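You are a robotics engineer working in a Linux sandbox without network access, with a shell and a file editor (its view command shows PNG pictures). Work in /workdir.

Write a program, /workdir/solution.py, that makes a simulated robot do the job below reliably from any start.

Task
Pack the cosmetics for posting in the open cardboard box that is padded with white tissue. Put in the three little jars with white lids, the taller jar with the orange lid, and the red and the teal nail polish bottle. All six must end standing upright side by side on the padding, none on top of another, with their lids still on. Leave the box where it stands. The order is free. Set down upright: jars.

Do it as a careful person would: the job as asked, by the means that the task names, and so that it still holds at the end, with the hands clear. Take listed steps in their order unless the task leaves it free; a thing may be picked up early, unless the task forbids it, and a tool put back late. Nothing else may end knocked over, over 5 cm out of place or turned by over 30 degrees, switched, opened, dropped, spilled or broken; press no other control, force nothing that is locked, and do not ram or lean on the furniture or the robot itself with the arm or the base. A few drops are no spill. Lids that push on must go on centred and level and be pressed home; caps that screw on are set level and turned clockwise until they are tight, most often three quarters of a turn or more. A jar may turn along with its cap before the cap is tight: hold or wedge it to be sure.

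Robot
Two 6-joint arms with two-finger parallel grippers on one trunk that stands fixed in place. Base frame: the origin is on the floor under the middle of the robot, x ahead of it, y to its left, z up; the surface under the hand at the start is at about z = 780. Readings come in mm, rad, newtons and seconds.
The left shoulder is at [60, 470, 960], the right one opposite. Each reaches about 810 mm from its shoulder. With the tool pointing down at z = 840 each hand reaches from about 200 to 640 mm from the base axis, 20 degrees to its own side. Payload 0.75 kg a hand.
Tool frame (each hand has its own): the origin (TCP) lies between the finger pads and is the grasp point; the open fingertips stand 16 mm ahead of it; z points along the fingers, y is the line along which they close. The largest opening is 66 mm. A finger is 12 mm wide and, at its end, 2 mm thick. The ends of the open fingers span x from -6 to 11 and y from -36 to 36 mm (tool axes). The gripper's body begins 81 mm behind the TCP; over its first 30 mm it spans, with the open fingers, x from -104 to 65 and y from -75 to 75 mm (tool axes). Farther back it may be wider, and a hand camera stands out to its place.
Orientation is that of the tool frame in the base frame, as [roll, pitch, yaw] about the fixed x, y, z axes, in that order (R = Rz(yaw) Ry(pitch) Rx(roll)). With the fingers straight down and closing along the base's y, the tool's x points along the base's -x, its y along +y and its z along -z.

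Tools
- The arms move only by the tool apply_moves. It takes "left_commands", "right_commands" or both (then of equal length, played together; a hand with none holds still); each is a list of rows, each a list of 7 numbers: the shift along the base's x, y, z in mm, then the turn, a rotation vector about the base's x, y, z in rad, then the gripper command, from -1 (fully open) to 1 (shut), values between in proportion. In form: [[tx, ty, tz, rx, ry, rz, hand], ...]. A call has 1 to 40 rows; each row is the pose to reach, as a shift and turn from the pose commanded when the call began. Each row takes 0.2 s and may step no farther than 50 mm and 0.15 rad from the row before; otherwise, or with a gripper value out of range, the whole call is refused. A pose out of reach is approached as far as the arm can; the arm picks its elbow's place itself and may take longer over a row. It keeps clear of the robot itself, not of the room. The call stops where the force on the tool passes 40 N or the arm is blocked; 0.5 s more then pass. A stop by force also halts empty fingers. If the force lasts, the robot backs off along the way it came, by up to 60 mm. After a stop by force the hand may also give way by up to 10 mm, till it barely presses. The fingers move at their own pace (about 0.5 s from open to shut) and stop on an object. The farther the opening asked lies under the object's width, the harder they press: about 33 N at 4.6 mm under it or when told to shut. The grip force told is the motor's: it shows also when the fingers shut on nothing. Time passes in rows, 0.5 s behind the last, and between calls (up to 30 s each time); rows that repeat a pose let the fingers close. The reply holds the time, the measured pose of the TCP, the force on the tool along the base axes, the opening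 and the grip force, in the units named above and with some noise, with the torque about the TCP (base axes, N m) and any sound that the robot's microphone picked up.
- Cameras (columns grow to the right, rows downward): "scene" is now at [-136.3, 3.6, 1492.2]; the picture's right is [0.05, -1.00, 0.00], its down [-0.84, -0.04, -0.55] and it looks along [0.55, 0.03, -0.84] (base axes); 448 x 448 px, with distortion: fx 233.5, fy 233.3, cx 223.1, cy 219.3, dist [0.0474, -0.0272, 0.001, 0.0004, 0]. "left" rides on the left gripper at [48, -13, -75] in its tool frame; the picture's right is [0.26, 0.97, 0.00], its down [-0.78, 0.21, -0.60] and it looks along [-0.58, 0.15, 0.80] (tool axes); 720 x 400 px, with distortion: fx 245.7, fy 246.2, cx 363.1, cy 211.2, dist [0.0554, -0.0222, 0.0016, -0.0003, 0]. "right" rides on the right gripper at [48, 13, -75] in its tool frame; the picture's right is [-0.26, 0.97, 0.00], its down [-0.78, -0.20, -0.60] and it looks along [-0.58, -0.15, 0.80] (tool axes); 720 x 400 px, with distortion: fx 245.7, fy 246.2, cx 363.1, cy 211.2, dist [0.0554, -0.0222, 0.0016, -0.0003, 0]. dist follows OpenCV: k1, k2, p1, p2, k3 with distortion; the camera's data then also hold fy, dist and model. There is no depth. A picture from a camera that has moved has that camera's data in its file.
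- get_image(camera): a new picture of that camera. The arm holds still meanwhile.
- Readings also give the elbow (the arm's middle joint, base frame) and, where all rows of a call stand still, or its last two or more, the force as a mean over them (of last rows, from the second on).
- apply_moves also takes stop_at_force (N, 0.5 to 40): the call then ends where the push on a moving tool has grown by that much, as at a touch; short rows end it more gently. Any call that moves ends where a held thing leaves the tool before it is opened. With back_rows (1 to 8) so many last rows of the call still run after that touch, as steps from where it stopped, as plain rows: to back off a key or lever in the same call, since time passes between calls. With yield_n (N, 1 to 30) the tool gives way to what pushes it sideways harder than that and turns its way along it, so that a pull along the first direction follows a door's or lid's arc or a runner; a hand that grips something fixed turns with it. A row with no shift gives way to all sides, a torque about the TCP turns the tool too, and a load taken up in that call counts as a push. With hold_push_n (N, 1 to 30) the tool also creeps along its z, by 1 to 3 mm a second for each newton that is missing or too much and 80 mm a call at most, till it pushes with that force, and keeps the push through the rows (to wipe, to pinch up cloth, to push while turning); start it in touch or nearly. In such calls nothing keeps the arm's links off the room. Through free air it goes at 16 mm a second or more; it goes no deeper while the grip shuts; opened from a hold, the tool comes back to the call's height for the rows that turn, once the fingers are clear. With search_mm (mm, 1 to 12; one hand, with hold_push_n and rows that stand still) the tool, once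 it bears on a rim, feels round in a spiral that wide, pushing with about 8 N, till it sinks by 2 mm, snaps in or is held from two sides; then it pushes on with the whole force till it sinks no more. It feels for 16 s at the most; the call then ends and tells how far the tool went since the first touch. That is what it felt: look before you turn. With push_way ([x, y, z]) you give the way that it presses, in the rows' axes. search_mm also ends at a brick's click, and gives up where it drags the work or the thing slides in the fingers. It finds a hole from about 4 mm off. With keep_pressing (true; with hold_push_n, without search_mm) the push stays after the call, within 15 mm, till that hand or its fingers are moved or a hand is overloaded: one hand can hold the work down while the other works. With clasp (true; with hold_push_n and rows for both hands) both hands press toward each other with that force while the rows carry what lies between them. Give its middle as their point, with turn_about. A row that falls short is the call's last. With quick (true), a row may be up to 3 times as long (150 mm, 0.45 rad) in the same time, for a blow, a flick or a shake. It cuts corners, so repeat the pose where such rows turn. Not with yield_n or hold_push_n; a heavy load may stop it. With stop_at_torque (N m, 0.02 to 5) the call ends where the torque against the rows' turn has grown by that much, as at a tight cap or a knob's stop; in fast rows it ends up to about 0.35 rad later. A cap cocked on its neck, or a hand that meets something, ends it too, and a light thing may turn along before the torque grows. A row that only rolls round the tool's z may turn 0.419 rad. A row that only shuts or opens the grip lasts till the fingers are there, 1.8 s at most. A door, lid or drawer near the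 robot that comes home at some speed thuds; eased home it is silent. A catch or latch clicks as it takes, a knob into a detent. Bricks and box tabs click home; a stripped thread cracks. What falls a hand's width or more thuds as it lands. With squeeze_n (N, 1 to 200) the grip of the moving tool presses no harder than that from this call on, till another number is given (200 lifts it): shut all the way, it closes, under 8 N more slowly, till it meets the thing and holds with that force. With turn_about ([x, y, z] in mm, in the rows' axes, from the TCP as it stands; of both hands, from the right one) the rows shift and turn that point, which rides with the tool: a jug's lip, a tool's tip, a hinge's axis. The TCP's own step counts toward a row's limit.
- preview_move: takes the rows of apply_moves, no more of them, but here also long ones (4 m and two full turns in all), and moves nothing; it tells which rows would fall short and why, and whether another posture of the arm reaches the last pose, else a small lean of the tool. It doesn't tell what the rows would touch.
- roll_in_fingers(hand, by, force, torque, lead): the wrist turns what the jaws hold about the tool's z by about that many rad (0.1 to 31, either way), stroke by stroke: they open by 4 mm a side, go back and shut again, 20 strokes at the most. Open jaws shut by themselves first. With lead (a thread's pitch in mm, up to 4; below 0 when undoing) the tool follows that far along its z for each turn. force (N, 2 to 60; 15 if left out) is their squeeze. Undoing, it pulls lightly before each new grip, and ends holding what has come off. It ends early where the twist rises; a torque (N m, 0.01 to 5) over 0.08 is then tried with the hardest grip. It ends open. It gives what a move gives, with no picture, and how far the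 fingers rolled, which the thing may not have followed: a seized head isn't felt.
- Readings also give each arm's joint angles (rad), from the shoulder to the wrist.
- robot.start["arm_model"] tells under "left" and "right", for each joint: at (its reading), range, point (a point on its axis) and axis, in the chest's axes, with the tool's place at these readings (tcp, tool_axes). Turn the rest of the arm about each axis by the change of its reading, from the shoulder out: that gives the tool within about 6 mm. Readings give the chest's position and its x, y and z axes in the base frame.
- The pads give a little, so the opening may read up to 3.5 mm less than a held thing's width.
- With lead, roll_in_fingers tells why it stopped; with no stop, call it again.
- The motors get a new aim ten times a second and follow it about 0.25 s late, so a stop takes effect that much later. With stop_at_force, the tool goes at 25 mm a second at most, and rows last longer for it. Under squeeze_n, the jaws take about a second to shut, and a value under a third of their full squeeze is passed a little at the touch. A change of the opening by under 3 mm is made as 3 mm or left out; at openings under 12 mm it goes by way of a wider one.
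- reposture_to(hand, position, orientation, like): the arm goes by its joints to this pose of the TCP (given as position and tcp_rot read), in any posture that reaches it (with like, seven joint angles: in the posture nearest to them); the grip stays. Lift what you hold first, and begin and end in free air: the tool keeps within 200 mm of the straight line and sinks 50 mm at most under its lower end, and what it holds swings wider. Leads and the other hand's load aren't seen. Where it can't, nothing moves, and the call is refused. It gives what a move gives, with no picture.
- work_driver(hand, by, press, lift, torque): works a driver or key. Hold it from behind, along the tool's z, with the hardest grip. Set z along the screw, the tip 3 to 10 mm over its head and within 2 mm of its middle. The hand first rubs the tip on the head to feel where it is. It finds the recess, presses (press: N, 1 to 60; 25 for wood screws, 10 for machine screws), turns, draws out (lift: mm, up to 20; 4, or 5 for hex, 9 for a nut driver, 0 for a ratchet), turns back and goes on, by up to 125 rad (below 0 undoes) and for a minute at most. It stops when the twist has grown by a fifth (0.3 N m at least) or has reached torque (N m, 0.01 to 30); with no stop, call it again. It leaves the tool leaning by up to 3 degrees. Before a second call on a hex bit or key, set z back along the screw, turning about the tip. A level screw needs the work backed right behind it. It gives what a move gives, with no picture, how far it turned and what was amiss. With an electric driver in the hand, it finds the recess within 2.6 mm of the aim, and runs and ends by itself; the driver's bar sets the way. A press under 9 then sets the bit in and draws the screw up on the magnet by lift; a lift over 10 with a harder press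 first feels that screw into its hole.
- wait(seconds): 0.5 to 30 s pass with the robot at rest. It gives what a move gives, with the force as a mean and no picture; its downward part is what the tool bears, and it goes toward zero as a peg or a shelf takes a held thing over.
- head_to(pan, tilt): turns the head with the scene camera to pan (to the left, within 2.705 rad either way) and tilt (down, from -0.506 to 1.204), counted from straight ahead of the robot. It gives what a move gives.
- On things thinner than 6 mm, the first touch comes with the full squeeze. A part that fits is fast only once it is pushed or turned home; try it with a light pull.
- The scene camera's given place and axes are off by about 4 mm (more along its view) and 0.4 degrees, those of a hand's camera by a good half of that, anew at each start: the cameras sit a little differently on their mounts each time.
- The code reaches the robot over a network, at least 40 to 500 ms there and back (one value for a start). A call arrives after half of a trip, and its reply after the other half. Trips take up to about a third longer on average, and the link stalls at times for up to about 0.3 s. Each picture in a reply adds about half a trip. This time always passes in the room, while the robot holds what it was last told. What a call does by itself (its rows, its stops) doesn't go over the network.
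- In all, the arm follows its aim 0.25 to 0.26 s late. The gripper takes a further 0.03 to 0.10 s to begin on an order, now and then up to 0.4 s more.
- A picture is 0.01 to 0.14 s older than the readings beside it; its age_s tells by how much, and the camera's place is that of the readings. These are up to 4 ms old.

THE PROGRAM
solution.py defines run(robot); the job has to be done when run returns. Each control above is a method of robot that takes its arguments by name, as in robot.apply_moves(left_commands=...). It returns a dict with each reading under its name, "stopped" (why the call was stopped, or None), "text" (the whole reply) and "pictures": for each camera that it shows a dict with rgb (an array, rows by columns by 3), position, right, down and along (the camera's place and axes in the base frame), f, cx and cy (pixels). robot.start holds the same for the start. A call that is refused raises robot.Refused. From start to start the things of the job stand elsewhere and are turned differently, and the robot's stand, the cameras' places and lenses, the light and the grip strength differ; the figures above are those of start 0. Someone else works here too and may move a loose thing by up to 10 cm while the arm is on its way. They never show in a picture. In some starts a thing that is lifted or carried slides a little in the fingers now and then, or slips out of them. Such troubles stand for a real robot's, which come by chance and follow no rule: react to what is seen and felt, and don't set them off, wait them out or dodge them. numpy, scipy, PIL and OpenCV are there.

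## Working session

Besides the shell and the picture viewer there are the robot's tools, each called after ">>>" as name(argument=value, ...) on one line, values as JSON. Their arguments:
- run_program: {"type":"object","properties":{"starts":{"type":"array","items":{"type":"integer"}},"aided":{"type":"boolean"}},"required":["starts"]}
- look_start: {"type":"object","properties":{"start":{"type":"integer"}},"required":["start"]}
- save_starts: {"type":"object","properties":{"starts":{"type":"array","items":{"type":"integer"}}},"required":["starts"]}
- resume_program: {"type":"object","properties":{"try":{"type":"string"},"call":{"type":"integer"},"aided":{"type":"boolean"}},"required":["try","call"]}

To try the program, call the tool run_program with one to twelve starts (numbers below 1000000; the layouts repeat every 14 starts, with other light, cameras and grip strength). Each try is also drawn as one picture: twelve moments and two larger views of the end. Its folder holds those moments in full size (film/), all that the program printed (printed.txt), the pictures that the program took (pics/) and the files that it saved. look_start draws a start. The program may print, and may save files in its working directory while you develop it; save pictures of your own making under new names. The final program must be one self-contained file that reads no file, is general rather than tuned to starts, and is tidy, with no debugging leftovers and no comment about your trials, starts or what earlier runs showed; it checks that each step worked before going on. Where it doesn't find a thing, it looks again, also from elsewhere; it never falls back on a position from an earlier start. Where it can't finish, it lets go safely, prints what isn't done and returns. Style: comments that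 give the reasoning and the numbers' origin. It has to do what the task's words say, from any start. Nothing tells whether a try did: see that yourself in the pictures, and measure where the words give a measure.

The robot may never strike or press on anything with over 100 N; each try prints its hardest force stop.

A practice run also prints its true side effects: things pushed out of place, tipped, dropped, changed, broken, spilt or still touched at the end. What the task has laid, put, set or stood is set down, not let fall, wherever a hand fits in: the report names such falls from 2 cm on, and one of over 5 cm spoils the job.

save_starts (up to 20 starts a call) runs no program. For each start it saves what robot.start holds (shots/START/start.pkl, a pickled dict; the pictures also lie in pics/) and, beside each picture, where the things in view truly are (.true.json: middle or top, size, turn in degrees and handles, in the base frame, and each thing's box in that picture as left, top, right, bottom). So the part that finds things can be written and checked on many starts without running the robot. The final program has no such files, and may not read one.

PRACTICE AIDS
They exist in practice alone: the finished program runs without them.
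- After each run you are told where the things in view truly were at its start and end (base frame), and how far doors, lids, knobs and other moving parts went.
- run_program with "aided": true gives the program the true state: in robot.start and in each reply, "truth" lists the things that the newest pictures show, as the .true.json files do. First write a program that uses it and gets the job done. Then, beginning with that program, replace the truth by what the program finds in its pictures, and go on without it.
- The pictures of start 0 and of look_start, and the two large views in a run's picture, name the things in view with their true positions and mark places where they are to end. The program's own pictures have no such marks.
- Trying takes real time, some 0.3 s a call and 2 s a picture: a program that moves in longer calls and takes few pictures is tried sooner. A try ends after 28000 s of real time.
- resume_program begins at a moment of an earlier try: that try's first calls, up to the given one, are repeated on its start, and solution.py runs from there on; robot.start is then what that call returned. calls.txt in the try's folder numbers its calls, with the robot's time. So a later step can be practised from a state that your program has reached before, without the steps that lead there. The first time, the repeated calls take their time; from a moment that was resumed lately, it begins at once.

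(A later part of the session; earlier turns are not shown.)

```bash
cd /workdir && ls && cat final.sh && wc -l src/*.py && cat src/a_head.py
```

```text
__pycache__
acc.py
an.py
an2.py
build.sh
bv.py
cal.py
col.py
col2.py
col3.py
col4.py
ed.py
exp
final.sh
fing.py
force.py
fr.py
fr2.py
fr3.py
fr4.py
fr5.py
held.py
lay.py
lib.py
main.py
mkresume.py
mont.py
moved.py
pics
plan0.py
replay.py
replay2.py
replay3.py
replay4.py
runs
shots
showlog.py
slips.py
solution.py
sp.py
sp2.py
src
st.py
start0
sv.py
t1.py
t10.py
t11.py
t12.py
t13.py
t14.py
t15.py
t16.py
t17.py
t18.py
t19.py
t2.py
t20.py
t21.py
t22.py
t23.py
t24.py
t25.py
t3.py
t4.py
t5.py
t6.py
t7.py
t8.py
t9.py
tl.py
v1.py
cat src/[a-e]_*.py | grep -v '^\s*log(' > solution.py && python3 -m py_compile solution.py && wc -l solution.py
  119 src/a_head.py
  340 src/b_see.py
  256 src/c_hand.py
  228 src/d_plan.py
  441 src/e_job.py
   25 src/z_dev.py
 1409 total
"""Pack six cosmetics upright, side by side, into the padded cardboard box.

The head camera finds the box and the items to about a centimetre. The arms'
readings are off by some millimetres and degrees, so each grasp and each descent
into the box is aimed with the camera of the hand that makes it. The hand is
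almost as wide as the box, so spots and hand poses are planned for all items
together. An item that slips out or has been moved is looked for again, and stood
up if it lies. Units: mm, rad, N; base frame unless said otherwise.
"""
import cv2
import numpy as np
from scipy.optimize import least_squares, linear_sum_assignment
from scipy.spatial.transform import Rotation

TABLE = 780.0                               # height of the table top, as given
BOX_HALF = np.array([116.0, 59.0])          # half length and width of the box, outside
BOX_INNER = np.array([111.0, 54.0])         # the same inside: the walls are 5 mm thick
RIM, FLOOR = TABLE + 72, TABLE + 3          # of the box; the tissue gives way fully
TISSUE = TABLE + 36                         # the tissue closes over what is lower than this
# The strip of table that the arms work on, as centre and half size.
WORK_AREA = np.array([345.0, 0.0]), np.array([165.0, 430.0])
UP = np.array([0.0, 0.0, 1.0])
RNG = np.random.default_rng(0)


class Item:
    """One thing to pack: its measures, and what is known of it at present."""

    def __init__(self, name, colours, body, cap, neck, height, grip):
        self.name, self.colours = name, colours      # of the body and of the lid or cap
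        self.body, self.cap = body, cap      # half widths of the body and of the lid or cap
        self.neck, self.height = neck, height        # where the lid begins and ends
        self.grip = grip                     # height of the TCP above its foot when it is held
        self.bottle = cap < body
        self.colour = colours[0 if self.bottle else 1]           # the one that it is sought by
        self.radius = 1.16 * body if self.bottle else cap        # a bottle is a rounded square
        self.shows_in_box = FLOOR + height > TISSUE
        self.opening = 2 * cap + 17          # leaves the fingers room for the aim's error
        self.foot, self.axis = None, UP      # middle of its bottom, and the way to its top
        self.last = None                     # where it was when it was last known
        self.spot = None                     # where it is packed, in the box's axes
        self.in_doubt = False                # packed, but not seen standing afterwards
        self.bumps = []                      # spots where its way down was blocked
        self.setbacks = 0

    def settle(self, foot, axis):
        self.foot, self.axis, self.last = foot, axis, (foot + axis * self.height / 2)[:2]

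    @property
    def top(self):
        return self.foot + self.height * self.axis

    @property
    def lying(self):
        return self.foot is not None and self.axis[2] < 0.5

    def hull(self):
        """Its foot, its top, and rings of points round foot, neck and top."""
        angles = np.linspace(0, 2 * np.pi, 12, endpoint=False)
        rings = [np.c_[radius * np.cos(angles), radius * np.sin(angles), 0 * angles + z]
                 for radius, z in ((self.radius, 0), (self.radius, self.neck), (self.cap, self.height))]
        points = np.vstack([0 * UP, self.height * UP, *rings])
        return self.foot + points @ turn(np.cross(UP, self.axis) * np.pi / 2).T

    def prisms(self, foot, axis=UP):
        """Upright cylinders (x, y, radius, top) that cover it; feet may come as columns."""
        if axis[2] < 0.5:
            return [(*(foot + axis * along)[:2], self.radius, foot[2] + self.radius)
                    for along in np.linspace(10, self.height - 10, 3)]
        cap = [(foot[0], foot[1], self.cap, foot[2] + self.height)]
        return cap + [(foot[0], foot[1], self.radius, foot[2] + self.neck)] * self.bottle


def cosmetics():
    """The items with their measured sizes, in packing order.

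    Low ones go first, as the hand has to go deepest for them. The fingertips reach
    to 7 mm above a little jar's foot, to 4 mm above a bottle's shoulder, and past the tall jar's lid.
    """
    return [Item('lip balm', ('pink', 'white'), 18.5, 19, 12, 26, 23),
            Item('brow wax', ('brown', 'white'), 19.5, 20, 16, 30, 24),
            Item('eye cream', ('mint', 'white'), 21, 22, 26, 40, 30),
            Item('red nail polish', ('red', 'black'), 15.5, 9, 40, 72, 60),
            Item('teal nail polish', ('teal', 'black'), 15.5, 9, 40, 72, 60),
            Item('night cream', ('pale', 'orange'), 22.5, 24.5, 67, 97, 72)]


def turn(vector):
    """Rotation matrix of a rotation vector, or matrices of many."""
    return Rotation.from_rotvec(vector).as_matrix()


def turn_vector(matrix):
    return Rotation.from_matrix(matrix).as_rotvec()


def wrap(angle, period=2 * np.pi):
    return (angle + period / 2) % period - period / 2


def bearing(vector):
    return np.arctan2(vector[..., 1], vector[..., 0])


def box_to_base(box, spot):
    """Base x, y of points given in the axes of the box (x, y, yaw)."""
    return box[:2] + spot @ turn(UP * box[2])[:2, :2].T


def base_to_box(box, point):
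    return (point[..., :2] - box[:2]) @ turn(UP * box[2])[:2, :2]


def rim_corners(box):
    return np.c_[box_to_base(box, BOX_HALF * [[1, 1], [1, -1], [-1, -1], [-1, 1]]), np.full(4, RIM)]


def in_box(box, point):
    return (abs(base_to_box(box, point)) < BOX_HALF).all(-1)
```

```bash
cd /workdir && cat src/b_see.py
```

```text
# ------------------------------------------------------------------- seeing

def step_up(value, at, width):
    """Soft threshold: 0 well under `at`, 1 well over it."""
    return 0.5 + 0.5 * np.tanh((value - at) / width)


class View:
    """One picture, freed of distortion, with its camera's pose and colour maps."""

    def __init__(self, picture, eye=None, axes=None):
        self.eye = np.array(picture['position'], float) if eye is None else eye
        self.axes = np.array([picture['right'], picture['down'], picture['along']], float).T if axes is None else axes
        self.focal = np.array([picture['f'], picture['fy']])
        self.middle = np.array([picture['cx'], picture['cy']])
        lens = np.array([[picture['f'], 0, picture['cx']], [0, picture['fy'], picture['cy']], [0, 0, 1]])
        dist = np.array(picture['dist'], float)
        rgb = np.asarray(picture['rgb'], np.float32)
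        self.rgb = cv2.GaussianBlur(cv2.undistort(rgb, lens, dist), (0, 0), 0.6)
        # 1 where the picture shows the room, 0 on its border and on the robot's own hand.
        self.free = (cv2.undistort(np.ones(rgb.shape[:2], np.float32), lens, dist) > 0.99).astype(np.float32)

    def read_colours(self):
        """Rate colours as log ratios to the wooden top, which cancels light and colour cast."""
        log = np.log(self.rgb + 8)
        grid = self.grid(*WORK_AREA, 6, TABLE)
        seen = self.sample(log, grid)[self.sample(self.free, grid) > 0.99]
        # Wood is neither dark nor neutral; the box, the floor and the robot are one or both.
        wood = seen[(seen.mean(1) > np.log(70)) & (seen[:, 0] - seen[:, 2] > 0.08)]
        wood = np.median(wood if len(wood) > 20 else log.reshape(-1, 3), axis=0)
        red, green, blue = (log - wood).transpose(2, 0, 1)
        bright, warm, tint = (red + green + blue) / 3, red - blue, green - (red + blue) / 2
        # Thresholds lie half way between the wood (0) and each colour's own value.
        neutral = step_up(-warm, 0.08, 0.06) * step_up(warm, -0.45, 0.08) * step_up(-abs(tint), -0.1, 0.04)
        self.colour = {
            'pale': neutral * step_up(bright, -0.55, 0.15),
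            'white': neutral * step_up(bright, 0.1, 0.15),
            'black': step_up(-np.maximum(red, green), 0.6, 0.25),
            'orange': step_up(warm, 0.35, 0.15) * step_up(tint + 0.25 * warm, -0.03, 0.07),
            'red': step_up(red - green, 0.5, 0.2) * step_up(-tint - 0.25 * warm, 0.0, 0.1),
            'teal': step_up(green - red, 0.4, 0.2),
            'pink': step_up(-tint, 0.1, 0.04) * step_up(bright, -0.3, 0.15),
            'brown': step_up(-bright, 0.18, 0.08) * step_up(warm, -0.12, 0.05),
            'mint': neutral * step_up(tint, 0.017, 0.008)}
        # For edges plain values are used, as logs would shift a blurred edge to its dark side.
        red, green, blue = (self.rgb / np.exp(wood)).transpose(2, 0, 1)
        self.grey = (red + green + blue) / 3
        black = -np.maximum(np.maximum(red, green), blue)
        self.cap_image = {'white': blue, 'orange': red - blue, 'red': black, 'teal': black}

    def pixels(self, points):
        local = (points - self.eye) @ self.axes
        return self.middle + self.focal * local[..., :2] / np.maximum(local[..., 2:], 1.0)

    def sample(self, image, points):
        """Values of an image at a two-dimensional array of points in the room."""
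        return cv2.remap(image, self.pixels(points).astype(np.float32), None, cv2.INTER_LINEAR)

    def hide(self, points, margin):
        """Mark what the convex body round these points covers, and `margin` px more."""
        hull = cv2.convexHull(self.pixels(points).clip(-5000, 5000).astype(np.int32))
        cv2.fillConvexPoly(self.free, hull, 0)
        cv2.polylines(self.free, [hull], True, 0, 2 * margin + 1)

    @staticmethod
    def grid(centre, half, pitch, z):
        steps = [np.arange(-n, n + 1) * pitch for n in np.ceil(np.broadcast_to(half, 2) / pitch)]
        x, y = np.meshgrid(centre[0] + steps[0], centre[1] + steps[1], indexing='ij')
        return np.dstack([x, y, np.full_like(x, z)])

    def match(self, colour, grid, inside, around):
        """For each grid point: the colour's share inside a shape less its share round it."""
        seen = self.sample(self.colour[colour] * self.free, grid)
        kernel = inside / inside.sum() - around / around.sum()
        return cv2.filter2D(seen, -1, kernel.astype(np.float32), borderType=cv2.BORDER_REPLICATE)


def fit_outline(view, image, outline, guess, sigma, slack):
    """Fit a known outline to the edges of an image.

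    outline(pose) gives points, their tangents (anticlockwise from above) and
    whether the image falls outward (1), rises (-1) or may do either (0). `sigma`
    is how far each number of the pose may be off the guess, `slack` how far (mm)
    the real edges may stray from the model.
    Returns the pose and the share of the visible outline that lies on edges.
    """
    guess, size = np.array(guess, float), len(guess)
    sigma = np.maximum(sigma, 1e-6)
    pose, share = guess.copy(), 0.0
    for spread in (1.0, 0.3, 0.1, 0.0):
        points, tangents, sign = outline(pose)
        at = view.pixels(points)
        along = view.pixels(points + 0.1 * tangents) - at
        normal = along[:, ::-1] * [-1, 1] / (np.linalg.norm(along, axis=1)[:, None] + 1e-9)
        # How many pixels each point moves outward for one sigma of each parameter.
        gain = np.array([((view.pixels(outline(pose + step / 100)[0]) - at) * normal).sum(1) * 100
                         for step in np.diag(sigma)]).T
        band = 1.0 + slack * view.focal[0] / np.linalg.norm(points - view.eye, axis=1)
        span = min(np.median(2.5 * spread * np.linalg.norm(gain, axis=1) + 2 * band) + 2, 80)
        offsets = np.arange(-span, span, 0.5)
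        lines = (at[:, None] + offsets[:, None] * normal[:, None]).astype(np.float32)
        free = cv2.remap(view.free, lines, None, cv2.INTER_LINEAR) > 0.99
        visible = free[:, len(offsets) // 2]
        if visible.sum() < 10:
            return guess, 0.0
        # The four strongest edges across each point, to a fraction of a pixel.
        slope = -np.gradient(cv2.GaussianBlur(cv2.remap(image, lines, None, cv2.INTER_CUBIC), (7, 1), 1.2), 0.5, axis=1)
        slope = np.where(sign[:, None] == 0, abs(slope), sign[:, None] * slope)
        before, here, after = slope[:, :-2], slope[:, 1:-1], slope[:, 2:]
        peak = np.where((here > before) & (here >= after) & free[:, 1:-1], here, 0).clip(0)
        where = offsets[1:-1] + 0.25 * (after - before) / np.maximum(2 * here - before - after, 1e-9)
        best = np.argsort(-peak, axis=1)[:, :4]
        peak, where = np.take_along_axis(peak, best, 1), np.take_along_axis(where, best, 1)
        # Wood grain and noise slope by under 0.02 of the wood's brightness a pixel.
        weight = step_up(peak, 0.03, 0.015) * np.sqrt(peak / (peak[:, :1] + 1e-9))

        def support(shifts, width):
            miss = ((shifts @ gain.T)[..., None] - where) / width[:, None]
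            return weight * (1 - miss ** 2).clip(0)

        # A random search finds the right edges; least squares then settles on them.
        start = (pose - guess) / sigma
        tries = np.vstack([np.zeros(size), RNG.normal(size=(1500 if spread else 0, size)) * spread])
        width = band + 0.3 * spread * np.linalg.norm(gain, axis=1)
        shift = tries[np.argmax(support(tries, width).max(2).sum(1) - ((start + tries) ** 2).sum(1))]
        for _ in range(4):
            near = support(shift, width)
            trust = near.max(1) * 4 / band ** 2
            target = where[np.arange(len(where)), near.argmax(1)]
            shift = np.linalg.solve(gain.T * trust @ gain + np.eye(size), gain.T @ (trust * target) - start)
        pose = pose + shift * sigma
        share = float(np.mean(support(shift, band).max(1)[visible] > 0.3))
    return pose, share


def fit_cap(view, item, top, sigma, far_sign=1):
    """Fit an upright item's cap; the pose is the middle of its top and its relative oversize."""
    angles = np.linspace(0, 2 * np.pi, 48, endpoint=False)
    outward = np.c_[np.cos(angles), np.sin(angles), 0 * angles]
    facing = outward @ (view.eye - top) > item.cap
    # Toward the camera the cap ends at its neck, but the shaded side of a white lid is as dark as the wood.
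    drop = np.outer(facing * (item.colour != 'white'), UP) * (item.height - item.neck)
    signs = np.where(facing, 1, far_sign)

    def outline(pose):
        return pose[:3] + outward * item.cap * (1 + pose[3]) - drop, np.cross(UP, outward), signs

    return fit_outline(view, view.cap_image[item.colour], outline, [*top, 0], sigma, 0.2)


def colour_share(view, item, top):
    """How much of an upright jar's lid, or of a bottle's upper body, shows the item's colour."""
    radius, z = (item.body, top[2] - item.height + 0.8 * item.neck) if item.bottle else (0.6 * item.cap, top[2])
    grid = view.grid(top, radius, radius / 8, z)
    free = view.sample(view.free, grid)
    share = (view.sample(view.colour[item.colour], grid) * free).sum() / (free.sum() + 1)
    return share * (3 if item.bottle else 1)         # cap and glints may cover most of a bottle


def peaks(grid, score, centre, half):
    """The places within `half` of `centre` where a score peaks, with the scores, best first."""
    found = (score == cv2.dilate(score, np.ones((15, 15)))) & (score > 0.2)
    found &= (abs(grid[..., :2] - centre) <= half).all(2)
    order = np.argsort(-score[found])
    return list(zip(grid[found][order, :2], score[found][order]))


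def patches(view, colour, radius, centre, half, z):
    """A 2 mm grid at this height, and how well a round patch of the colour suits each point."""
    grid = view.grid(centre, half + 34, 2.0, z)
    distance = np.linalg.norm(view.grid((0, 0), 34, 2.0, 0), axis=2)
    return grid, view.match(colour, grid, distance < radius, abs(distance - radius - 6) < 4).clip(0)


def search_standing(view, item, centre, half, floor):
    """Places where the colours suit the item standing on `floor`."""
    if item.bottle:                          # a coloured body under a black cap
        grid, body = patches(view, item.colour, item.body, centre, half, floor + item.neck / 2)
        _, cap = patches(view, 'black', item.cap, centre, half, floor + (item.neck + item.height) / 2)
        return peaks(grid, np.sqrt(body * (cap + 0.2)), centre, half)
    height = item.height if item.colour == 'white' else (item.neck + item.height) / 2
    return peaks(*patches(view, item.colour, item.cap, centre, half, floor + height), centre, half)


def search_colour(view, item, centre, half):
    """Places where the item's own colour shows, whichever way up it is."""
    radius = item.body if item.bottle else 0.8 * item.cap
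    return peaks(*patches(view, item.colour, radius, centre, half, TABLE + item.body), centre, half)


def sight(view, item, foot, within, depth=8):
    """The middle of the top of an item that stands near `foot`, or None if it doesn't show.

    `depth` is how far the camera's height may be off.
    """
    places = [foot[:2]] + [xy for xy, _ in search_standing(view, item, foot[:2], within, foot[2])[:2]]
    # A bottle's cap may mirror the lamp, and then its top can be lighter than what is behind it.
    for far_sign in (1, 0) if item.bottle else (1,):
        for xy in places:
            pose, share = fit_cap(view, item, np.r_[xy, foot[2] + item.height], [3, 3, depth, 0], far_sign)
            log('   sight', item.name, pose[:3] - foot - item.height * UP, round(share, 2), round(colour_share(view, item, pose[:3]), 2))
            if share > 0.6 and colour_share(view, item, pose[:3]) > 0.3:
                return pose[:3]
    return None


def place_standing(view, group, box):
    """Place the items of one colour that the head's view shows standing beside the box.

    One that was known before counts only where it last was, and not once a hand has lost
    it: from so far off a moved or fallen thing is easily mistaken, and the hands will look for it.
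    """
    first, rated = group[0], []
    for xy, score in search_standing(view, first, *WORK_AREA, TABLE):
        if score > 0.35 and not in_box(box, xy):
            size = 0.1 * (first.colour == 'white')
            pose, share = fit_cap(view, first, np.r_[xy, TABLE + first.height], [4, 4, 0, size])
            # A white thing that is not round, or not white all over, rates under a lid.
            if share > 0.5:
                rated.append((share * min(colour_share(view, first, pose[:3]), 1) + score / 3, pose))
    lids = [pose for _, pose in sorted(rated, key=lambda lid: -lid[0])[:len(group)]]
    # White lids differ only in size and height, and so in how large they look.
    costs, feet = np.zeros((len(group), len(lids))), {}
    for i, item in enumerate(group):
        lost, item.foot = item.foot is None, None
        nearer = (view.eye[2] - TABLE - item.height) / (view.eye[2] - TABLE - first.height)
        for j, pose in enumerate(lids):
            feet[i, j] = np.r_[view.eye[:2] + (pose[:2] - view.eye[:2]) * nearer, TABLE]
            moved = item.last is not None and (lost or np.linalg.norm(feet[i, j][:2] - item.last) > 12)
            costs[i, j] = (1 + pose[3] - item.cap / first.cap / nearer) ** 2 + moved
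    for i, j in zip(*linear_sum_assignment(costs)):
        if costs[i, j] < 1:
            group[i].settle(feet[i, j], UP)


def cylinder_depth(eyes, rays, axes, low, high, radius):
    """How far each ray goes to each cylinder, or infinity; `eyes` is the eye from each one's foot."""
    along, start = axes @ rays.T + 1e-6, (eyes * axes).sum(1, keepdims=True)
    a, b = 1 - along ** 2, eyes @ rays.T - start * along
    root = np.sqrt((b ** 2 - a * ((eyes ** 2).sum(1, keepdims=True) - start ** 2 - radius ** 2)).clip(0))
    ends = (low - start) / along, (high - start) / along
    near, far = np.maximum((-b - root) / a, np.minimum(*ends)), np.minimum((root - b) / a, np.maximum(*ends))
    return np.where(near < far, near, np.inf)


def fit_lying(view, item, xy, floor):
    """Fit the item, on its side with its coloured part near `xy`, by comparing colours.

    Returns its foot, its axis and how like it the picture is there: 1 if body and cap
    both show their colours all over and nowhere round about, 0 or less if they don't.
    """
    grid = view.grid(xy, item.height, 2.0, floor + item.body)
    free = view.sample(view.free, grid) > 0.99
    rays = grid[free] - view.eye
    rays = (rays / np.linalg.norm(rays, axis=1)[:, None]).astype(np.float32)
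    body, cap = (view.sample(view.colour[name], grid) for name in item.colours)
    if item.colours[0] == 'mint':            # which passes for white as well
        cap = cap * (1 - body)
    # A patch over twice as wide as the cap is something else, such as the dark floor beyond the table.
    body, cap = body[free], cv2.morphologyEx(cap, cv2.MORPH_TOPHAT, np.ones((int(2 * item.cap) | 1,) * 2))[free]
    middle = item.neck / 2 if item.bottle else (item.neck + item.height) / 2

    def render(poses, more=0):
        axes = np.c_[np.cos(poses[:, 2]), np.sin(poses[:, 2]), 0 * poses[:, 2]]
        feet = np.c_[poses[:, :2], np.full(len(poses), floor + item.body)] - middle * axes
        depths = [cylinder_depth(np.float32(view.eye - feet), rays, np.float32(axes), low - more, high + more, r + more)
                  for low, high, r in ((0, item.neck, item.body), (item.neck, item.height, item.cap))]
        return feet, axes, depths[0] < depths[1], depths[1] < depths[0]

    poses = np.c_[np.tile(xy, (72, 1)), np.radians(np.arange(0, 360, 5))]
    for spread in (1.0, 0.6, 0.3, 0.15, 0.08):
        _, _, on_body, on_cap = render(poses)
        best = poses[np.argsort(on_body @ (0.5 - body) + on_cap @ (0.5 - cap))[:6]]
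        poses = np.vstack([best, np.repeat(best, 11, 0) + RNG.normal(size=(66, 3)) * [7, 7, 0.3] * spread])
    feet, axes, on_body, on_cap = render(best[:1])
    around = np.logical_or(*render(best[:1], 7)[2:]) & ~np.logical_or(*render(best[:1], 2)[2:])
    if min(on_body.sum(), on_cap.sum(), around.sum()) < 30:
        return feet[0], axes[0], 0.0
    # Shadows and glare on the wood resemble the jars' bodies, so there only the lid's colour counts.
    stray = (np.maximum(body, cap) if item.bottle else cap)[around[0]].mean()
    return feet[0], axes[0], float(min(body[on_body[0]].mean(), cap[on_cap[0]].mean()) - stray)


def fit_box(view, box, sigma, pivot):
    """Fit the box's rim: its x, y, z and yaw, and the camera's two tilts about the point `pivot`."""
    corners = np.array([[1, -1], [1, 1], [-1, 1], [-1, -1], [1, -1]]) * (BOX_INNER + 0.3)
    spots, tangents = [], []
    for a, b in zip(corners, corners[1:]):
        length = np.linalg.norm(b - a)
        for s in np.arange(8, length - 7, 5):
            spots.append([*(a + (b - a) * s / length), 0])
            tangents.append([*((b - a) / length), 0])

    def outline(pose):
        axes, tilt = turn(UP * pose[3]), turn([*pose[4:], 0])
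        points, along = pivot + (pose[:3] + spots @ axes.T - pivot) @ tilt, tangents @ axes.T @ tilt
        # Where the dark inner face of a wall shows, the picture brightens at the rim.
        inner_face = ((view.eye - points) * np.cross(UP, along)).sum(1) > 10
        return points, along, np.where(inner_face, -1, 0)

    return fit_outline(view, view.grey, outline, [*box[:2], RIM, box[2], 0, 0], sigma, 1.2)


def refit_box(view, box, within, tcp, least=0.65):
    """The box near `box` in a hand's view and the rim's height as seen; None if under `least` of the rim fits.

    With the arm's posture the hand tilts by a degree or two that no reading shows, which
    would shift far parts of the rim by a centimetre. So the view is set level by the rim.
    """
    # Many guesses are tried, since the print on the walls has rim-like edges too.
    guesses = view.grid(box, within, 9.0, box[2]).reshape(-1, 3)
    fits = [fit_box(view, guess, [3.5, 3.5, 3, 0.025, 0.0175, 0.0175], tcp) for guess in guesses]
    # Where the picture leaves a choice, the nearer place wins.
    pose, share = max(fits, key=lambda fit: fit[1] - 0.11 * np.linalg.norm(fit[0][:2] - box[:2]) / within)
    log('   box', np.r_[pose[:2] - box[:2], pose[2] - RIM, np.degrees(pose[3:] - [box[2], 0, 0])], round(share, 2))
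    if share < least:
        return None
    tilt = turn([*pose[4:], 0])
    view.eye, view.axes = tcp + tilt @ (view.eye - tcp), tilt @ view.axes
    return pose[[0, 1, 3]], pose[2]


def search_box(view):
    """Find the box as a pale rectangle of its size, then fit its rim; None if it isn't seen."""
    pitch, best = 4.0, (0.0, None)
    # Padding and outer walls make one pale patch, which lies a little under half the box's height.
    grid = view.grid(WORK_AREA[0], WORK_AREA[1] + 60, pitch, TABLE + 8)
    offsets = view.grid((0, 0), 160, pitch, 0)[..., :2]
    allowed = (abs(grid[..., :2] - WORK_AREA[0]) <= WORK_AREA[1]).all(2)
    for yaw in np.radians(np.arange(0, 180, 5)):
        outside = (abs(base_to_box(np.array([0, 0, yaw]), offsets)) - BOX_HALF).max(2)
        score = view.match('pale', grid, outside < 0, abs(outside - 20) < 10) * allowed
        if score.max() > best[0]:
            best = score.max(), np.r_[grid.reshape(-1, 3)[score.argmax(), :2], yaw]
    if best[0] < 0.3:
        return None
    pose, share = fit_box(view, best[1], [8, 8, 0, 0.06, 0, 0], view.eye)
    return pose[[0, 1, 3]] if share > 0.5 else None
```

```bash
cd /workdir && cat src/c_hand.py src/d_plan.py
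```

```text
# ----------------------------------------------------------------- the hand

OPEN = 66.0                                  # largest opening
TIPS = 16.0                                  # the fingertips stand this far ahead of the TCP
PAD = 2.0                                    # the middle of the pads lies this far along the tool's x
CAMERA = np.array([48.0, 0.0, -75.0])        # about where either hand's camera sits
RELEASE = 9.0                                # the least opening beyond an item that frees it
# Points on the fingers' rail, on the camera, on the bracket opposite it and on the wrist.
BODY = np.array([(x, y, -81) for x in (-32, 30) for y in (-75, -40, 40, 75)]
                + [(x, y, z) for x, z in ((65, -70), (45, -70), (-104, -81), (-70, -81)) for y in (-22, 22)]
                + [(x, y, -170) for x in (-50, 50) for y in (-25, 25)])
SHOULDER = {'left': np.array([60.0, 470.0, 960.0]), 'right': np.array([60.0, -470.0, 960.0])}
WRIST = 200.0                                # from the wrist's centre to the TCP (arm model)
ARM_WEIGHTS = np.array([1, 1, 1, WRIST, WRIST, WRIST])   # makes turns count like shifts
LINKS = 606.0                                # upper arm and forearm together (arm model)


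def tool_axes(yaw, lean):
    """Fingers down, leaning by `lean` toward the heading `yaw`, closing across that heading."""
    cos, sin, down, ahead = np.broadcast_arrays(np.cos(yaw), np.sin(yaw), np.cos(lean), np.sin(lean))
    rows = [-down * cos, -sin, ahead * cos, -down * sin, cos, ahead * sin, -ahead, 0 * cos, -down]
    return np.stack(rows, -1).reshape(*cos.shape, 3, 3)


def heading(axes):
    return wrap(bearing(axes[..., 1]) - np.pi / 2)


def leaning(axes):
    return np.arctan2(-axes[..., 2, 0], -axes[..., 2, 2])


def finger_points(width, side):
    """Points on a finger's back in tool axes, from its taper in the hand's pictures."""
    back = np.arange(0.0, 71, 10)
    y = side * (width / 2 + np.minimum(2 + 0.42 * back, 27))
    return np.vstack([np.c_[x, y, TIPS - back] for x in (-3 - 0.42 * back, 3 - 0.1 * back, 9 + 0.25 * back)])


def hand_points(width):
    return np.vstack([BODY, finger_points(width, 1), finger_points(width, -1)])


def finger_outline(pose):
    """The edges of the open fingers that stand against the table in the hand's picture."""
    points, tangents = [], []
    for side in (1, -1):
        corners = np.array([[18, 51.7, -29], [8.3, 33.3, TIPS], [-1.2, 33, TIPS], [-18.8, 38.7, -29]]) * [1, side, 1]
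        for a, b, count in zip(corners, corners[1:], (14, 8, 14)):
            points += [a + (b - a) * s for s in np.linspace(0.15, 0.85, count)]
            tangents += [side * (b - a) / np.linalg.norm(b - a)] * count
    return np.array(points) + pose, np.array(tangents), -np.ones(len(points))


class Arm:
    """One arm, moved and read in true coordinates as far as its calibration goes."""

    # Friction holds each joint until its aim is this far off, shoulder to wrist: half of
    # what the joint readings lose at each reversal. At the shoulder that is a centimetre.
    PLAY = np.array([0.002, 0.019, 0.006, 0.0005, 0.003, 0.0005])
    JOINTS = [0, 1, 3, 4, 5, 6]              # the third of the seven readings is a dummy

    def __init__(self, robot, side):
        self.robot, self.side = robot, side
        self.model = robot.start['arm_model'][side]
        self.zero_errors = np.zeros(6)       # true angle less reading, for each joint
        self.offset = np.zeros(3)            # shift into the frame of the head camera
        self.camera_shift = np.zeros(3)      # true place of the camera less the given one
        self.camera_shifts, self.sightings = [], []
        self.box = None                      # the box as this arm's camera places it
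        self.slack = self.push = np.zeros(6)         # each joint's aim less its angle
        self.opening = OPEN
        self.read(robot.start)
        # The hand's picture ends about along the tool's z. This is the normal of that edge.
        picture = robot.start['pictures'][side]
        edge = self.mount(picture)[1] @ [0, 1, 0.9 * picture['cy'] / picture['fy']]
        self.picture_edge = edge / edge[0]

    @property
    def shoulder(self):
        return SHOULDER[self.side] + self.offset

    def chain(self, angles):
        """Place and axes of the tool at these joint angles, and the Jacobian."""
        rotation, shift, points, axes = np.eye(3), np.zeros(3), [], []
        for joint, angle in zip(self.JOINTS, angles):
            point, axis = np.array(self.model['point'][joint]), np.array(self.model['axis'][joint])
            points.append(rotation @ point + shift)
            axes.append(rotation @ axis)
            rotation = rotation @ turn(axis * (angle - self.model['at'][joint]))
            shift = points[-1] - rotation @ point
        tcp = rotation @ self.model['tcp'] + shift
        return tcp, rotation, np.vstack([np.cross(axes, tcp - np.array(points)).T, np.array(axes).T])

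    def true_pose(self, reading, zero_errors, offset):
        position, axes, angles, told = reading
        true = self.chain(angles + zero_errors)
        return position + true[0] - told[0] + offset, true[1] @ told[1].T @ axes

    def read(self, reply):
        self.angles = np.array(reply[self.side + '_joint angles'])[self.JOINTS]
        self.reading = (np.array(reply[self.side + '_position'], float),
                        Rotation.from_euler('xyz', reply[self.side + '_tcp_rot']).as_matrix(),
                        self.angles, self.chain(self.angles))
        self.position, self.axes = self.true_pose(self.reading, self.zero_errors, self.offset)
        self.width = reply[self.side + '_gripper_width']

    def play(self, path):
        """Send a list of (angles, slack) as rows, with the present opening; False if stopped."""
        before = self.angles
        poses = [self.chain(angles + slack)[:2] for angles, slack in [(before, self.slack), *path]]
        grip = 1 - 2 * self.opening / OPEN
        for first in range(0, len(path), 40):
            (origin, axes), *rest = poses[first:first + 41]
            rows = [np.r_[position - origin, turn_vector(turned @ axes.T), grip].tolist() for position, turned in rest]
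            reply = self.robot.apply_moves(**{self.side + '_commands': rows})
            self.read(reply)
            if reply['stopped']:
                self.slack = np.zeros(6)
                return False
        # A joint that moved is at the end of its play; one that stuck has built up a push.
        angles, slack = path[-1]
        self.push = (slack + angles - self.angles).clip(-self.PLAY - 0.04, self.PLAY + 0.04)
        self.slack = np.where(abs(self.angles - before) > 0.003, slack.clip(-self.PLAY, self.PLAY), self.push)
        return True

    def reach_for(self, angles, position, axes):
        """Joint angles near the given ones that bring the chain to this pose."""
        for _ in range(2):
            tcp, turned, jacobian = self.chain(angles + self.zero_errors)
            lack = np.r_[position - tcp, turn_vector(axes @ turned.T)] * ARM_WEIGHTS
            jacobian = jacobian * ARM_WEIGHTS[:, None]
            # The slight damping only tells where the arm is stretched or the wrist straight.
            angles = angles + np.linalg.solve(jacobian.T @ jacobian + 30 * np.eye(6), jacobian.T @ lack)
            angles[2] = max(angles[2], 0.5)          # the elbow is straight at 0.2
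        return angles

    def move(self, position, axes):
        """Go straight to a pose; False if the arm was stopped.

        The rows ask for what the readings still lack, and each joint that reverses is
        sent through its play at once. Without that the tool strays by up to 20 mm.
        """
        shift, rotation = position - self.position, turn_vector(axes @ self.axes.T)
        # Under half of what a row may do, which leaves room for the play and carries gently.
        count = int(max(np.linalg.norm(shift) / 20, np.linalg.norm(rotation) / 0.07)) + 1
        origin, turned, _ = self.chain(self.angles + self.zero_errors)
        angles, slack, path = self.angles, self.slack, []
        for part in np.arange(1, count + 1) / count:
            after = self.reach_for(angles, origin + part * shift, turn(part * rotation) @ turned)
            way = np.sign(after - angles) * (abs(after - angles) > 0.0007)
            wanted = np.where(way * slack < self.PLAY * abs(way), way * self.PLAY, slack)
            if not path and abs(wanted - slack).max() > 0.02:
                path += [(angles, (slack + wanted) / 2), (angles, wanted)]
            angles, slack = after, wanted
            path.append((angles, slack))
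        # After a longer way the soft joints need about half a second more to come to rest.
        return self.play(path + path[-1:] * (3 if count > 2 else 0))

    def lower(self, xy, axes, z, fine_below):
        """Go straight down to `z` or to a touch; True at a touch.

        The force readings are blurred by friction, but a touch is plain in the height,
        which stops following. The soft joints press 0.5 to 1.4 N for each mm that it
        lacks. Where no touch is due, more must be lacking than the play can explain.
        """
        lack, straightening = 0.0, 3
        while self.position[2] > z + 1:
            height = self.position[2]
            step = min(np.clip(height - fine_below, 4, 4 if lack else 12), max(height - z, 2))
            if straightening and np.linalg.norm(xy - self.position[:2]) > 2.5 and height > fine_below:
                step, straightening = 4, straightening - 1
            if not self.move(np.r_[xy, height - step], axes):
                return True
            gone = height - self.position[2]
            lack = 0.0 if gone > 0.6 * step else lack + step - gone
            if lack:                         # against a hindrance even a joint that moves is strained
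                self.slack = self.push
            if lack > (7 if height < fine_below else 15):
                return True
        return False

    def grip(self, opening):
        """Take any push back, so that the hand won't drop, and set the fingers."""
        slack = self.slack.clip(-self.PLAY / 2, self.PLAY / 2)
        if (abs(self.slack) > self.PLAY + 0.004).any():
            self.play([(self.angles, (slack + self.slack) / 2), (self.angles, slack)])
        self.opening = min(opening, OPEN)
        self.play([(self.angles, self.slack)] * 3)           # the fingers take up to a second

    def picture(self):
        return self.robot.get_image(camera=self.side)['pictures'][self.side]

    def look(self):
        return self.view(self.picture())

    def mount(self, picture):
        """The camera's given place and axes in tool axes."""
        position, axes = self.reading[:2]
        return (axes.T @ (picture['position'] - position),
                axes.T @ np.array([picture['right'], picture['down'], picture['along']]).T)

    def view(self, picture):
        """The hand's picture from where the camera truly is, with the fingers masked."""
        eye, axes = self.mount(picture)
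        view = View(picture, self.position + self.axes @ (eye + self.camera_shift), self.axes @ axes)
        for side in (1, -1):
            finger = np.vstack([finger_points(self.width, side), [-19, side * (self.width / 2 + 4), -29]])
            view.hide(self.position + finger @ self.axes.T, 6)
        view.read_colours()
        return view

    def find_camera(self, picture):
        """Learn how far the camera is off its given place, by where it shows the open fingers."""
        view = self.view(picture)
        view.eye, view.axes = self.mount(picture)
        view.free[:] = 1
        pose, _ = fit_outline(view, view.grey, finger_outline, np.zeros(3), [1.5, 1.5, 2.5], 0.2)
        self.camera_shifts.append(-pose)
        self.camera_shift = np.median(self.camera_shifts, axis=0)

    def learn(self, view, marks):
        """Refit the joints' zero errors to all marks so far; returns where this view now has these.

        A mark is (its place by the head camera, its place in this view, its half width).
        Constant errors in the joints explain the hand's true pose to a millimetre or two.
        """
        eye = self.axes.T @ (view.eye - self.position)
        self.sightings.append((self.reading, eye, [(tuple(place), radius, self.axes.T @ (seen - self.position))
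                                                   for place, seen, radius in marks]))
        places = sorted({mark[0] for sighting in self.sightings for mark in sighting[2]})
        # What each unknown may come to: the joints' errors, the offset, and each place's
        # error. Among themselves the head camera has the caps to 2 mm.
        spread = np.r_[np.radians([1.2, 1, 1.2, 2, 2.5, 3]), 10, 10, 1.5, [2, 2] * len(places)]

        def misses(x):
            values, out = x * spread, [x]
            for reading, eye, marks in self.sightings:
                position, axes = self.true_pose(reading, values[:6], values[6:9])
                for place, radius, seen in marks:
                    nudge = values[9:].reshape(-1, 2)[places.index(place)]
                    miss = axes.T @ (np.r_[nudge, 0] + place - position) - seen
                    # The direction is good to a mm; the distance comes from the mark's
                    # half width, which is good to a quarter of a pixel.
                    distance = np.linalg.norm(seen - eye)
                    ray = (seen - eye) / distance
                    blur = 1 + distance ** 2 / (4 * view.focal[0] * radius)
                    out += [miss - ray * (miss @ ray), [miss @ ray / blur]]
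            return np.concatenate(out)

        values = least_squares(misses, 0 * spread, loss='soft_l1', f_scale=2, max_nfev=15).x * spread
        self.zero_errors, self.offset = values[:6], values[6:9]
        self.position, self.axes = self.true_pose(self.reading, self.zero_errors, self.offset)
        return [self.position + self.axes @ seen for _, _, seen in self.sightings[-1][2]]


# ----------------------------------------------------------------- planning
# The hand comes straight down, and all it could hit are upright prisms. So only its
# lowest pose needs checking. Poses come in arrays, and so do the gaps that they leave.

CARRY = 20.0                                 # a carried thing clears what it passes by this much
# Farther back the hand hides the item from its camera, farther on the camera gets too low.
LEANS = np.linspace(-0.2, 0.55, 11)


def prism_gap(beside, above):
    """Least distance from a prism, given how far points are beside it and above its top."""
    return np.where((beside > 0) & (above > 0), np.sqrt(beside ** 2 + above ** 2), np.maximum(beside, above)).min(-1)


def posed(points, places, axes):
    """x, y and z of a body's points, with one row for each of its poses."""
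    turned = (axes.reshape(-1, 3) @ points.T.astype(axes.dtype)).reshape(len(axes), 3, -1)
    return (turned + places[..., None]).transpose(1, 0, 2)


def item_gaps(points, prisms):
    return [prism_gap(np.sqrt((points[0] - x) ** 2 + (points[1] - y) ** 2) - radius, points[2] - top)
            for x, y, radius, top in prisms]


def wall_gap(points, inside):
    """The distance from the walls of a body given in the box's axes, inside or outside it."""
    u, v = abs(points[0]), abs(points[1])
    if inside:
        return prism_gap(np.minimum(BOX_INNER[0] - u, BOX_INNER[1] - v), points[2] - RIM)
    return prism_gap(np.maximum(u - BOX_HALF[0], v - BOX_HALF[1]), points[2] - RIM)


def risk(gaps):
    """One number to minimise: each 3 mm less of a gap counts e times more."""
    return sum(np.exp(-np.clip(gap, -60, 60) / 3) for gap in gaps)


def posture_risk(shoulder, tcp, axes, rise):
    """How badly the arm suits a hand that has to get to `tcp` and to `rise` above it."""
    fingers = axes[..., 2]
    wrist = tcp - WRIST * fingers - shoulder
    out, low = np.hypot(wrist[:, 0], wrist[:, 1]), wrist[:, 2]
    outward = (fingers[:, :2] * wrist[:, :2]).sum(1) / out
    # Upper arm and forearm are alike, so the forearm dips by half the elbow's bend.
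    slopes = [np.arctan2(z, out) - np.arccos(np.minimum(np.hypot(out, z) / LINKS, 1)) for z in (low, low + rise)]
    # Near a straight wrist its two rolling joints swing wildly; it folds by 2.2 rad at most.
    bend = np.sin(slopes[0]) * outward - np.cos(slopes[0]) * fingers[:, 2]
    fold = np.cos(slopes[1]) * outward + np.sin(slopes[1]) * fingers[:, 2]
    # Upright hands are liked a little better, and the last joint stays within 2 rad of its 3.
    roll = abs(wrap(heading(axes) - bearing(wrist)))
    return (risk([LINKS - 12 - np.hypot(out, low + rise), 60 * (bend - 0.2), 100 * (fold + 0.55)])
            + 0.3 * np.minimum(1 - fingers[:, 2] ** 2, 0.3) + 0.003 * roll ** 2 + 10 * (roll - 2).clip(0))


def rise_over(packed):
    """How far above the box's floor an item is carried in."""
    return max([RIM - FLOOR] + [item.height for item in packed]) + CARRY + 3


def packing_risk(plans, todo, packed, release=RELEASE):
    """Risk of each plan: an array of (u, v, yaw, lean) for each item, in the box's axes."""
    total = 0
    standing = [(item, *item.spot) for item in packed]
    for (item, shoulder, grasp_risks), (u, v, yaw, lean) in zip(todo, plans.transpose(1, 2, 0)):
        axes = tool_axes(yaw, lean)
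        tcp = np.c_[u, v, np.full_like(u, FLOOR + item.grip)] - PAD * axes[..., 0]
        hand = posed(hand_points(2 * item.cap + release), tcp, axes)
        gaps = [wall_gap(hand, True), np.minimum(BOX_INNER[0] - abs(u), BOX_INNER[1] - abs(v)) - item.radius - 1]
        gaps += [np.hypot(u - x, v - y) - 10 for x, y in item.bumps]
        for other, x, y in standing:
            gaps += item_gaps(hand, other.prisms((*np.float32([x, y]).reshape(2, -1, 1), FLOOR)))
            gaps.append(np.hypot(u - x, v - y) - item.radius - other.radius - 1)
        # The item stays upright, so it has to be picked up with the same lean.
        total = (total + risk(gaps) + np.interp(lean, LEANS, grasp_risks)
                 + posture_risk(shoulder, tcp, axes, rise_over(other for other, *_ in standing)))
        standing.append((item, u, v))
    return total


def release_opening(step, entry, packed):
    """How wide to open in the box, so as to touch neither the item nor what is round it."""
    releases = np.arange(RELEASE, 18, 2)
    risks = [packing_risk(step[None, None], [entry], packed, release) + 2 * risk([release / 2]) for release in releases]
    return 2 * entry[0].cap + releases[np.argmin(risks)]


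def plan_packing(todo, packed, hint=None):
    """Choose spot, heading and lean for all items still to pack, by evolving many plans.

    `todo` holds each item, its arm's shoulder in the box's axes and the risk of
    picking it up at each of LEANS. `hint` is an earlier plan to go on from.
    """
    count, rounds = 96, 200 * len(todo) // (1 if hint is None else 4)
    each = np.arange(count)
    headings = [bearing(-shoulder) for _, shoulder, _ in todo]

    def fresh():
        plans = RNG.uniform(-1, 1, (count, len(todo), 4)) * [85, 30, 1.5, 0.4]
        plans[..., 2] += headings
        return plans

    def rate(plans):
        plans[..., 3] = plans[..., 3].clip(LEANS[0], LEANS[-1])
        return packing_risk(plans.astype(np.float32), todo, packed)

    plans = fresh()
    if hint is not None:
        plans[:count // 4] = hint
    risks = rate(plans)
    for step in range(rounds):
        varied = plans.copy()
        one, other = RNG.integers(0, len(todo), (2, count))
        kind = RNG.random(count)
        nudges = RNG.normal(size=plans.shape) * [20, 12, 0.6, 0.15] * np.exp(RNG.uniform(-3, 0, (count, 1, 1)))
        nudges *= RNG.random(plans.shape) < 0.6
        # Mostly one item is nudged; else it is placed anew, two swap spots, or all are nudged.
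        varied[each, one] += nudges[each, one]
        varied[kind > 0.8] += nudges[kind > 0.8] / 4
        anew, swap = kind < 0.1, (kind > 0.1) & (kind < 0.2)
        varied[anew, one[anew]] = fresh()[anew, one[anew]]
        varied[swap, one[swap], :2] = plans[swap, other[swap], :2]
        varied[swap, other[swap], :2] = plans[swap, one[swap], :2]
        new_risks = rate(varied)
        better = new_risks < risks
        plans[better], risks[better] = varied[better], new_risks[better]
        if step > rounds / 3 and step % (rounds // 12) == 0:      # the better half multiplies
            keep = np.tile(np.argsort(risks)[:count // 2], 2)
            plans, risks = plans[keep], risks[keep]
    log('   plan risk', risks.min())
    return plans[risks.argmin()]


class Table:
    """What stands on the table, and how a hand gets at things there."""

    CLUTTER = TABLE + 55                     # the manicure things at the back are about so high

    def __init__(self, box, items):
        self.box, self.items = box, items
        # Between the places where the items first stand the table is free; 110 mm
        # behind the farthest, other things begin.
        places = np.array([box[:2]] + [item.last for item in items if item.last is not None])
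        self.strip = places.min(0) - 20, places.max(0) + 20
        self.clutter = places[:, 0].max() + 110

    def prisms(self, but=None):
        found = []
        for item in self.items:
            if item.spot is not None:
                found += item.prisms(np.r_[box_to_base(self.box, item.spot), FLOOR])
            elif item.foot is not None and item is not but:
                found += item.prisms(item.foot, item.axis)
        return found

    def clear_height(self, points, way):
        """The TCP's height at which a body clears all that is within 30 mm of its way."""
        parts, height = np.linspace(0, 1, 12)[:, None], TABLE
        for (start, first), (end, last) in zip(way, way[1:]):
            x, y, z = posed(points, (start + parts * (end - start)) * [1, 1, 0],
                            turn(parts * turn_vector(last @ first.T)) @ first)
            near_box = (abs(base_to_box(self.box, np.stack([x, y], -1))) < BOX_HALF + 30).all(-1)
            tops = [np.where(near_box, RIM + 3, TABLE), np.where(x > self.clutter - 30, self.CLUTTER, TABLE)]
            tops += [np.where(np.hypot(x - u, y - v) < radius + 30, top, TABLE) for u, v, radius, top in self.prisms()]
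            height = max(height, (np.max(tops, axis=0) + CARRY - z).max())
        return height

    def crowding(self, item, points):
        """The risk that bodies at the item's place touch the box or something else."""
        x, y, z = points
        u, v = np.moveaxis(base_to_box(self.box, np.stack([x, y], -1)), -1, 0)
        gaps = np.array([wall_gap((u, v, z), False), *item_gaps(points, self.prisms(item))])
        # The things at the back have gaps between them, so their zone is only shunned.
        return risk(gaps - 4) + (10 - prism_gap(self.clutter - x, z - self.CLUTTER)).clip(0) / 30

    def hand_risk(self, item, shoulder, tcp, axes, opening):
        hand = posed(hand_points(opening), tcp, axes)
        return (self.crowding(item, hand) + risk([hand[2, :, :len(BODY)].min(1) - TABLE - 6])
                + posture_risk(shoulder, tcp, axes, 115))

    def grasps(self, item, shoulder, leans):
        """For each lean: the best heading to take a standing item with, and its risk."""
        yaws = np.radians(np.arange(-180, 180, 5))
        axes = tool_axes(yaws, leans[:, None]).reshape(-1, 3, 3)
        risks = self.hand_risk(item, shoulder, item.foot + item.grip * UP - PAD * axes[..., 0], axes, item.opening)
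        risks = risks.reshape(len(leans), -1)
        return yaws[risks.argmin(1)], risks.min(1)

    def plan_turning(self, item, shoulder, count=12000):
        """Choose among many random ways to take a lying item and to put it down again.

        Fingers that slant toward its foot by 45 degrees slant the other way once it
        stands. If it is only shifted, there must be room for that at its new place.
        Returns the tool's pose for taking, the foot and the tool's axes for putting,
        and its width where it is taken.
        """
        upright, by_cap, flip = RNG.random(count) < 0.6, RNG.random(count) < 0.5, RNG.choice([-1, 1], count)
        along = np.where(by_cap, (item.neck + item.height) / 2, 0.6 * item.neck)[:, None]
        width = 2 * np.where(by_cap, item.cap, item.body)
        tilt = RNG.uniform(-0.35, 0.35, count) * (RNG.random(count) < 0.3)       # away from a wall
        opening = min(2 * item.body + 20, OPEN)

        def side_grasp(foot, axis, slant, tilt):
            axes = turn(axis * tilt[:, None]) @ tool_axes(bearing(axis * flip[:, None]), -flip * slant)
            tcp = foot + axis * along - PAD * axes[..., 0]
            lowest = posed(hand_points(opening)[len(BODY):], 0 * tcp, axes)[2].min(1)
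            tcp[:, 2] = np.maximum(tcp[:, 2], TABLE + 3 - lowest)
            return tcp, axes, self.hand_risk(item, shoulder, tcp, axes, opening)

        slant = np.where(upright, RNG.uniform(0.5, 1.05, count), RNG.uniform(-0.5, 0.5, count))
        tcp, axes, risks = side_grasp(item.foot, item.axis, slant, tilt)
        turns = (turn(UP * RNG.uniform(-np.pi, np.pi, (count, 1)))
                 @ turn(np.cross(item.axis, UP) * np.pi / 2 * upright[:, None]))
        low, high = np.clip(item.last - 130, *self.strip), np.clip(item.last + 130, *self.strip)
        feet = np.c_[RNG.uniform(low, high, (count, 2)), np.where(upright, TABLE, item.foot[2])]
        feet[:, :2] -= (turns @ item.axis)[:, :2] * item.height / 2
        put = turns @ axes
        risks += self.hand_risk(item, shoulder, feet + np.einsum('nij,nj->ni', turns, tcp - item.foot), put, opening)
        # At its new place it needs room all round for the next grasp.
        middle = (item.foot + item.top) / 2
        risks += self.crowding(item, posed((item.hull() - middle) * 1.6 + middle - item.foot, feet, turns))
        lying_axes = np.where(upright[:, None], item.axis, turns @ item.axis)
        risks += np.where(upright, 0, 1 + side_grasp(feet, lying_axes, 0.6, 0 * tilt)[2])
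        best = np.argmin(risks + 5 * tilt ** 2 + 0.001 * np.linalg.norm(feet[:, :2] - item.last, axis=1))
        log('   turning risk', risks[best], tilt[best], upright[best])
        return (tcp[best], axes[best]), (feet[best], put[best]), width[best]
```

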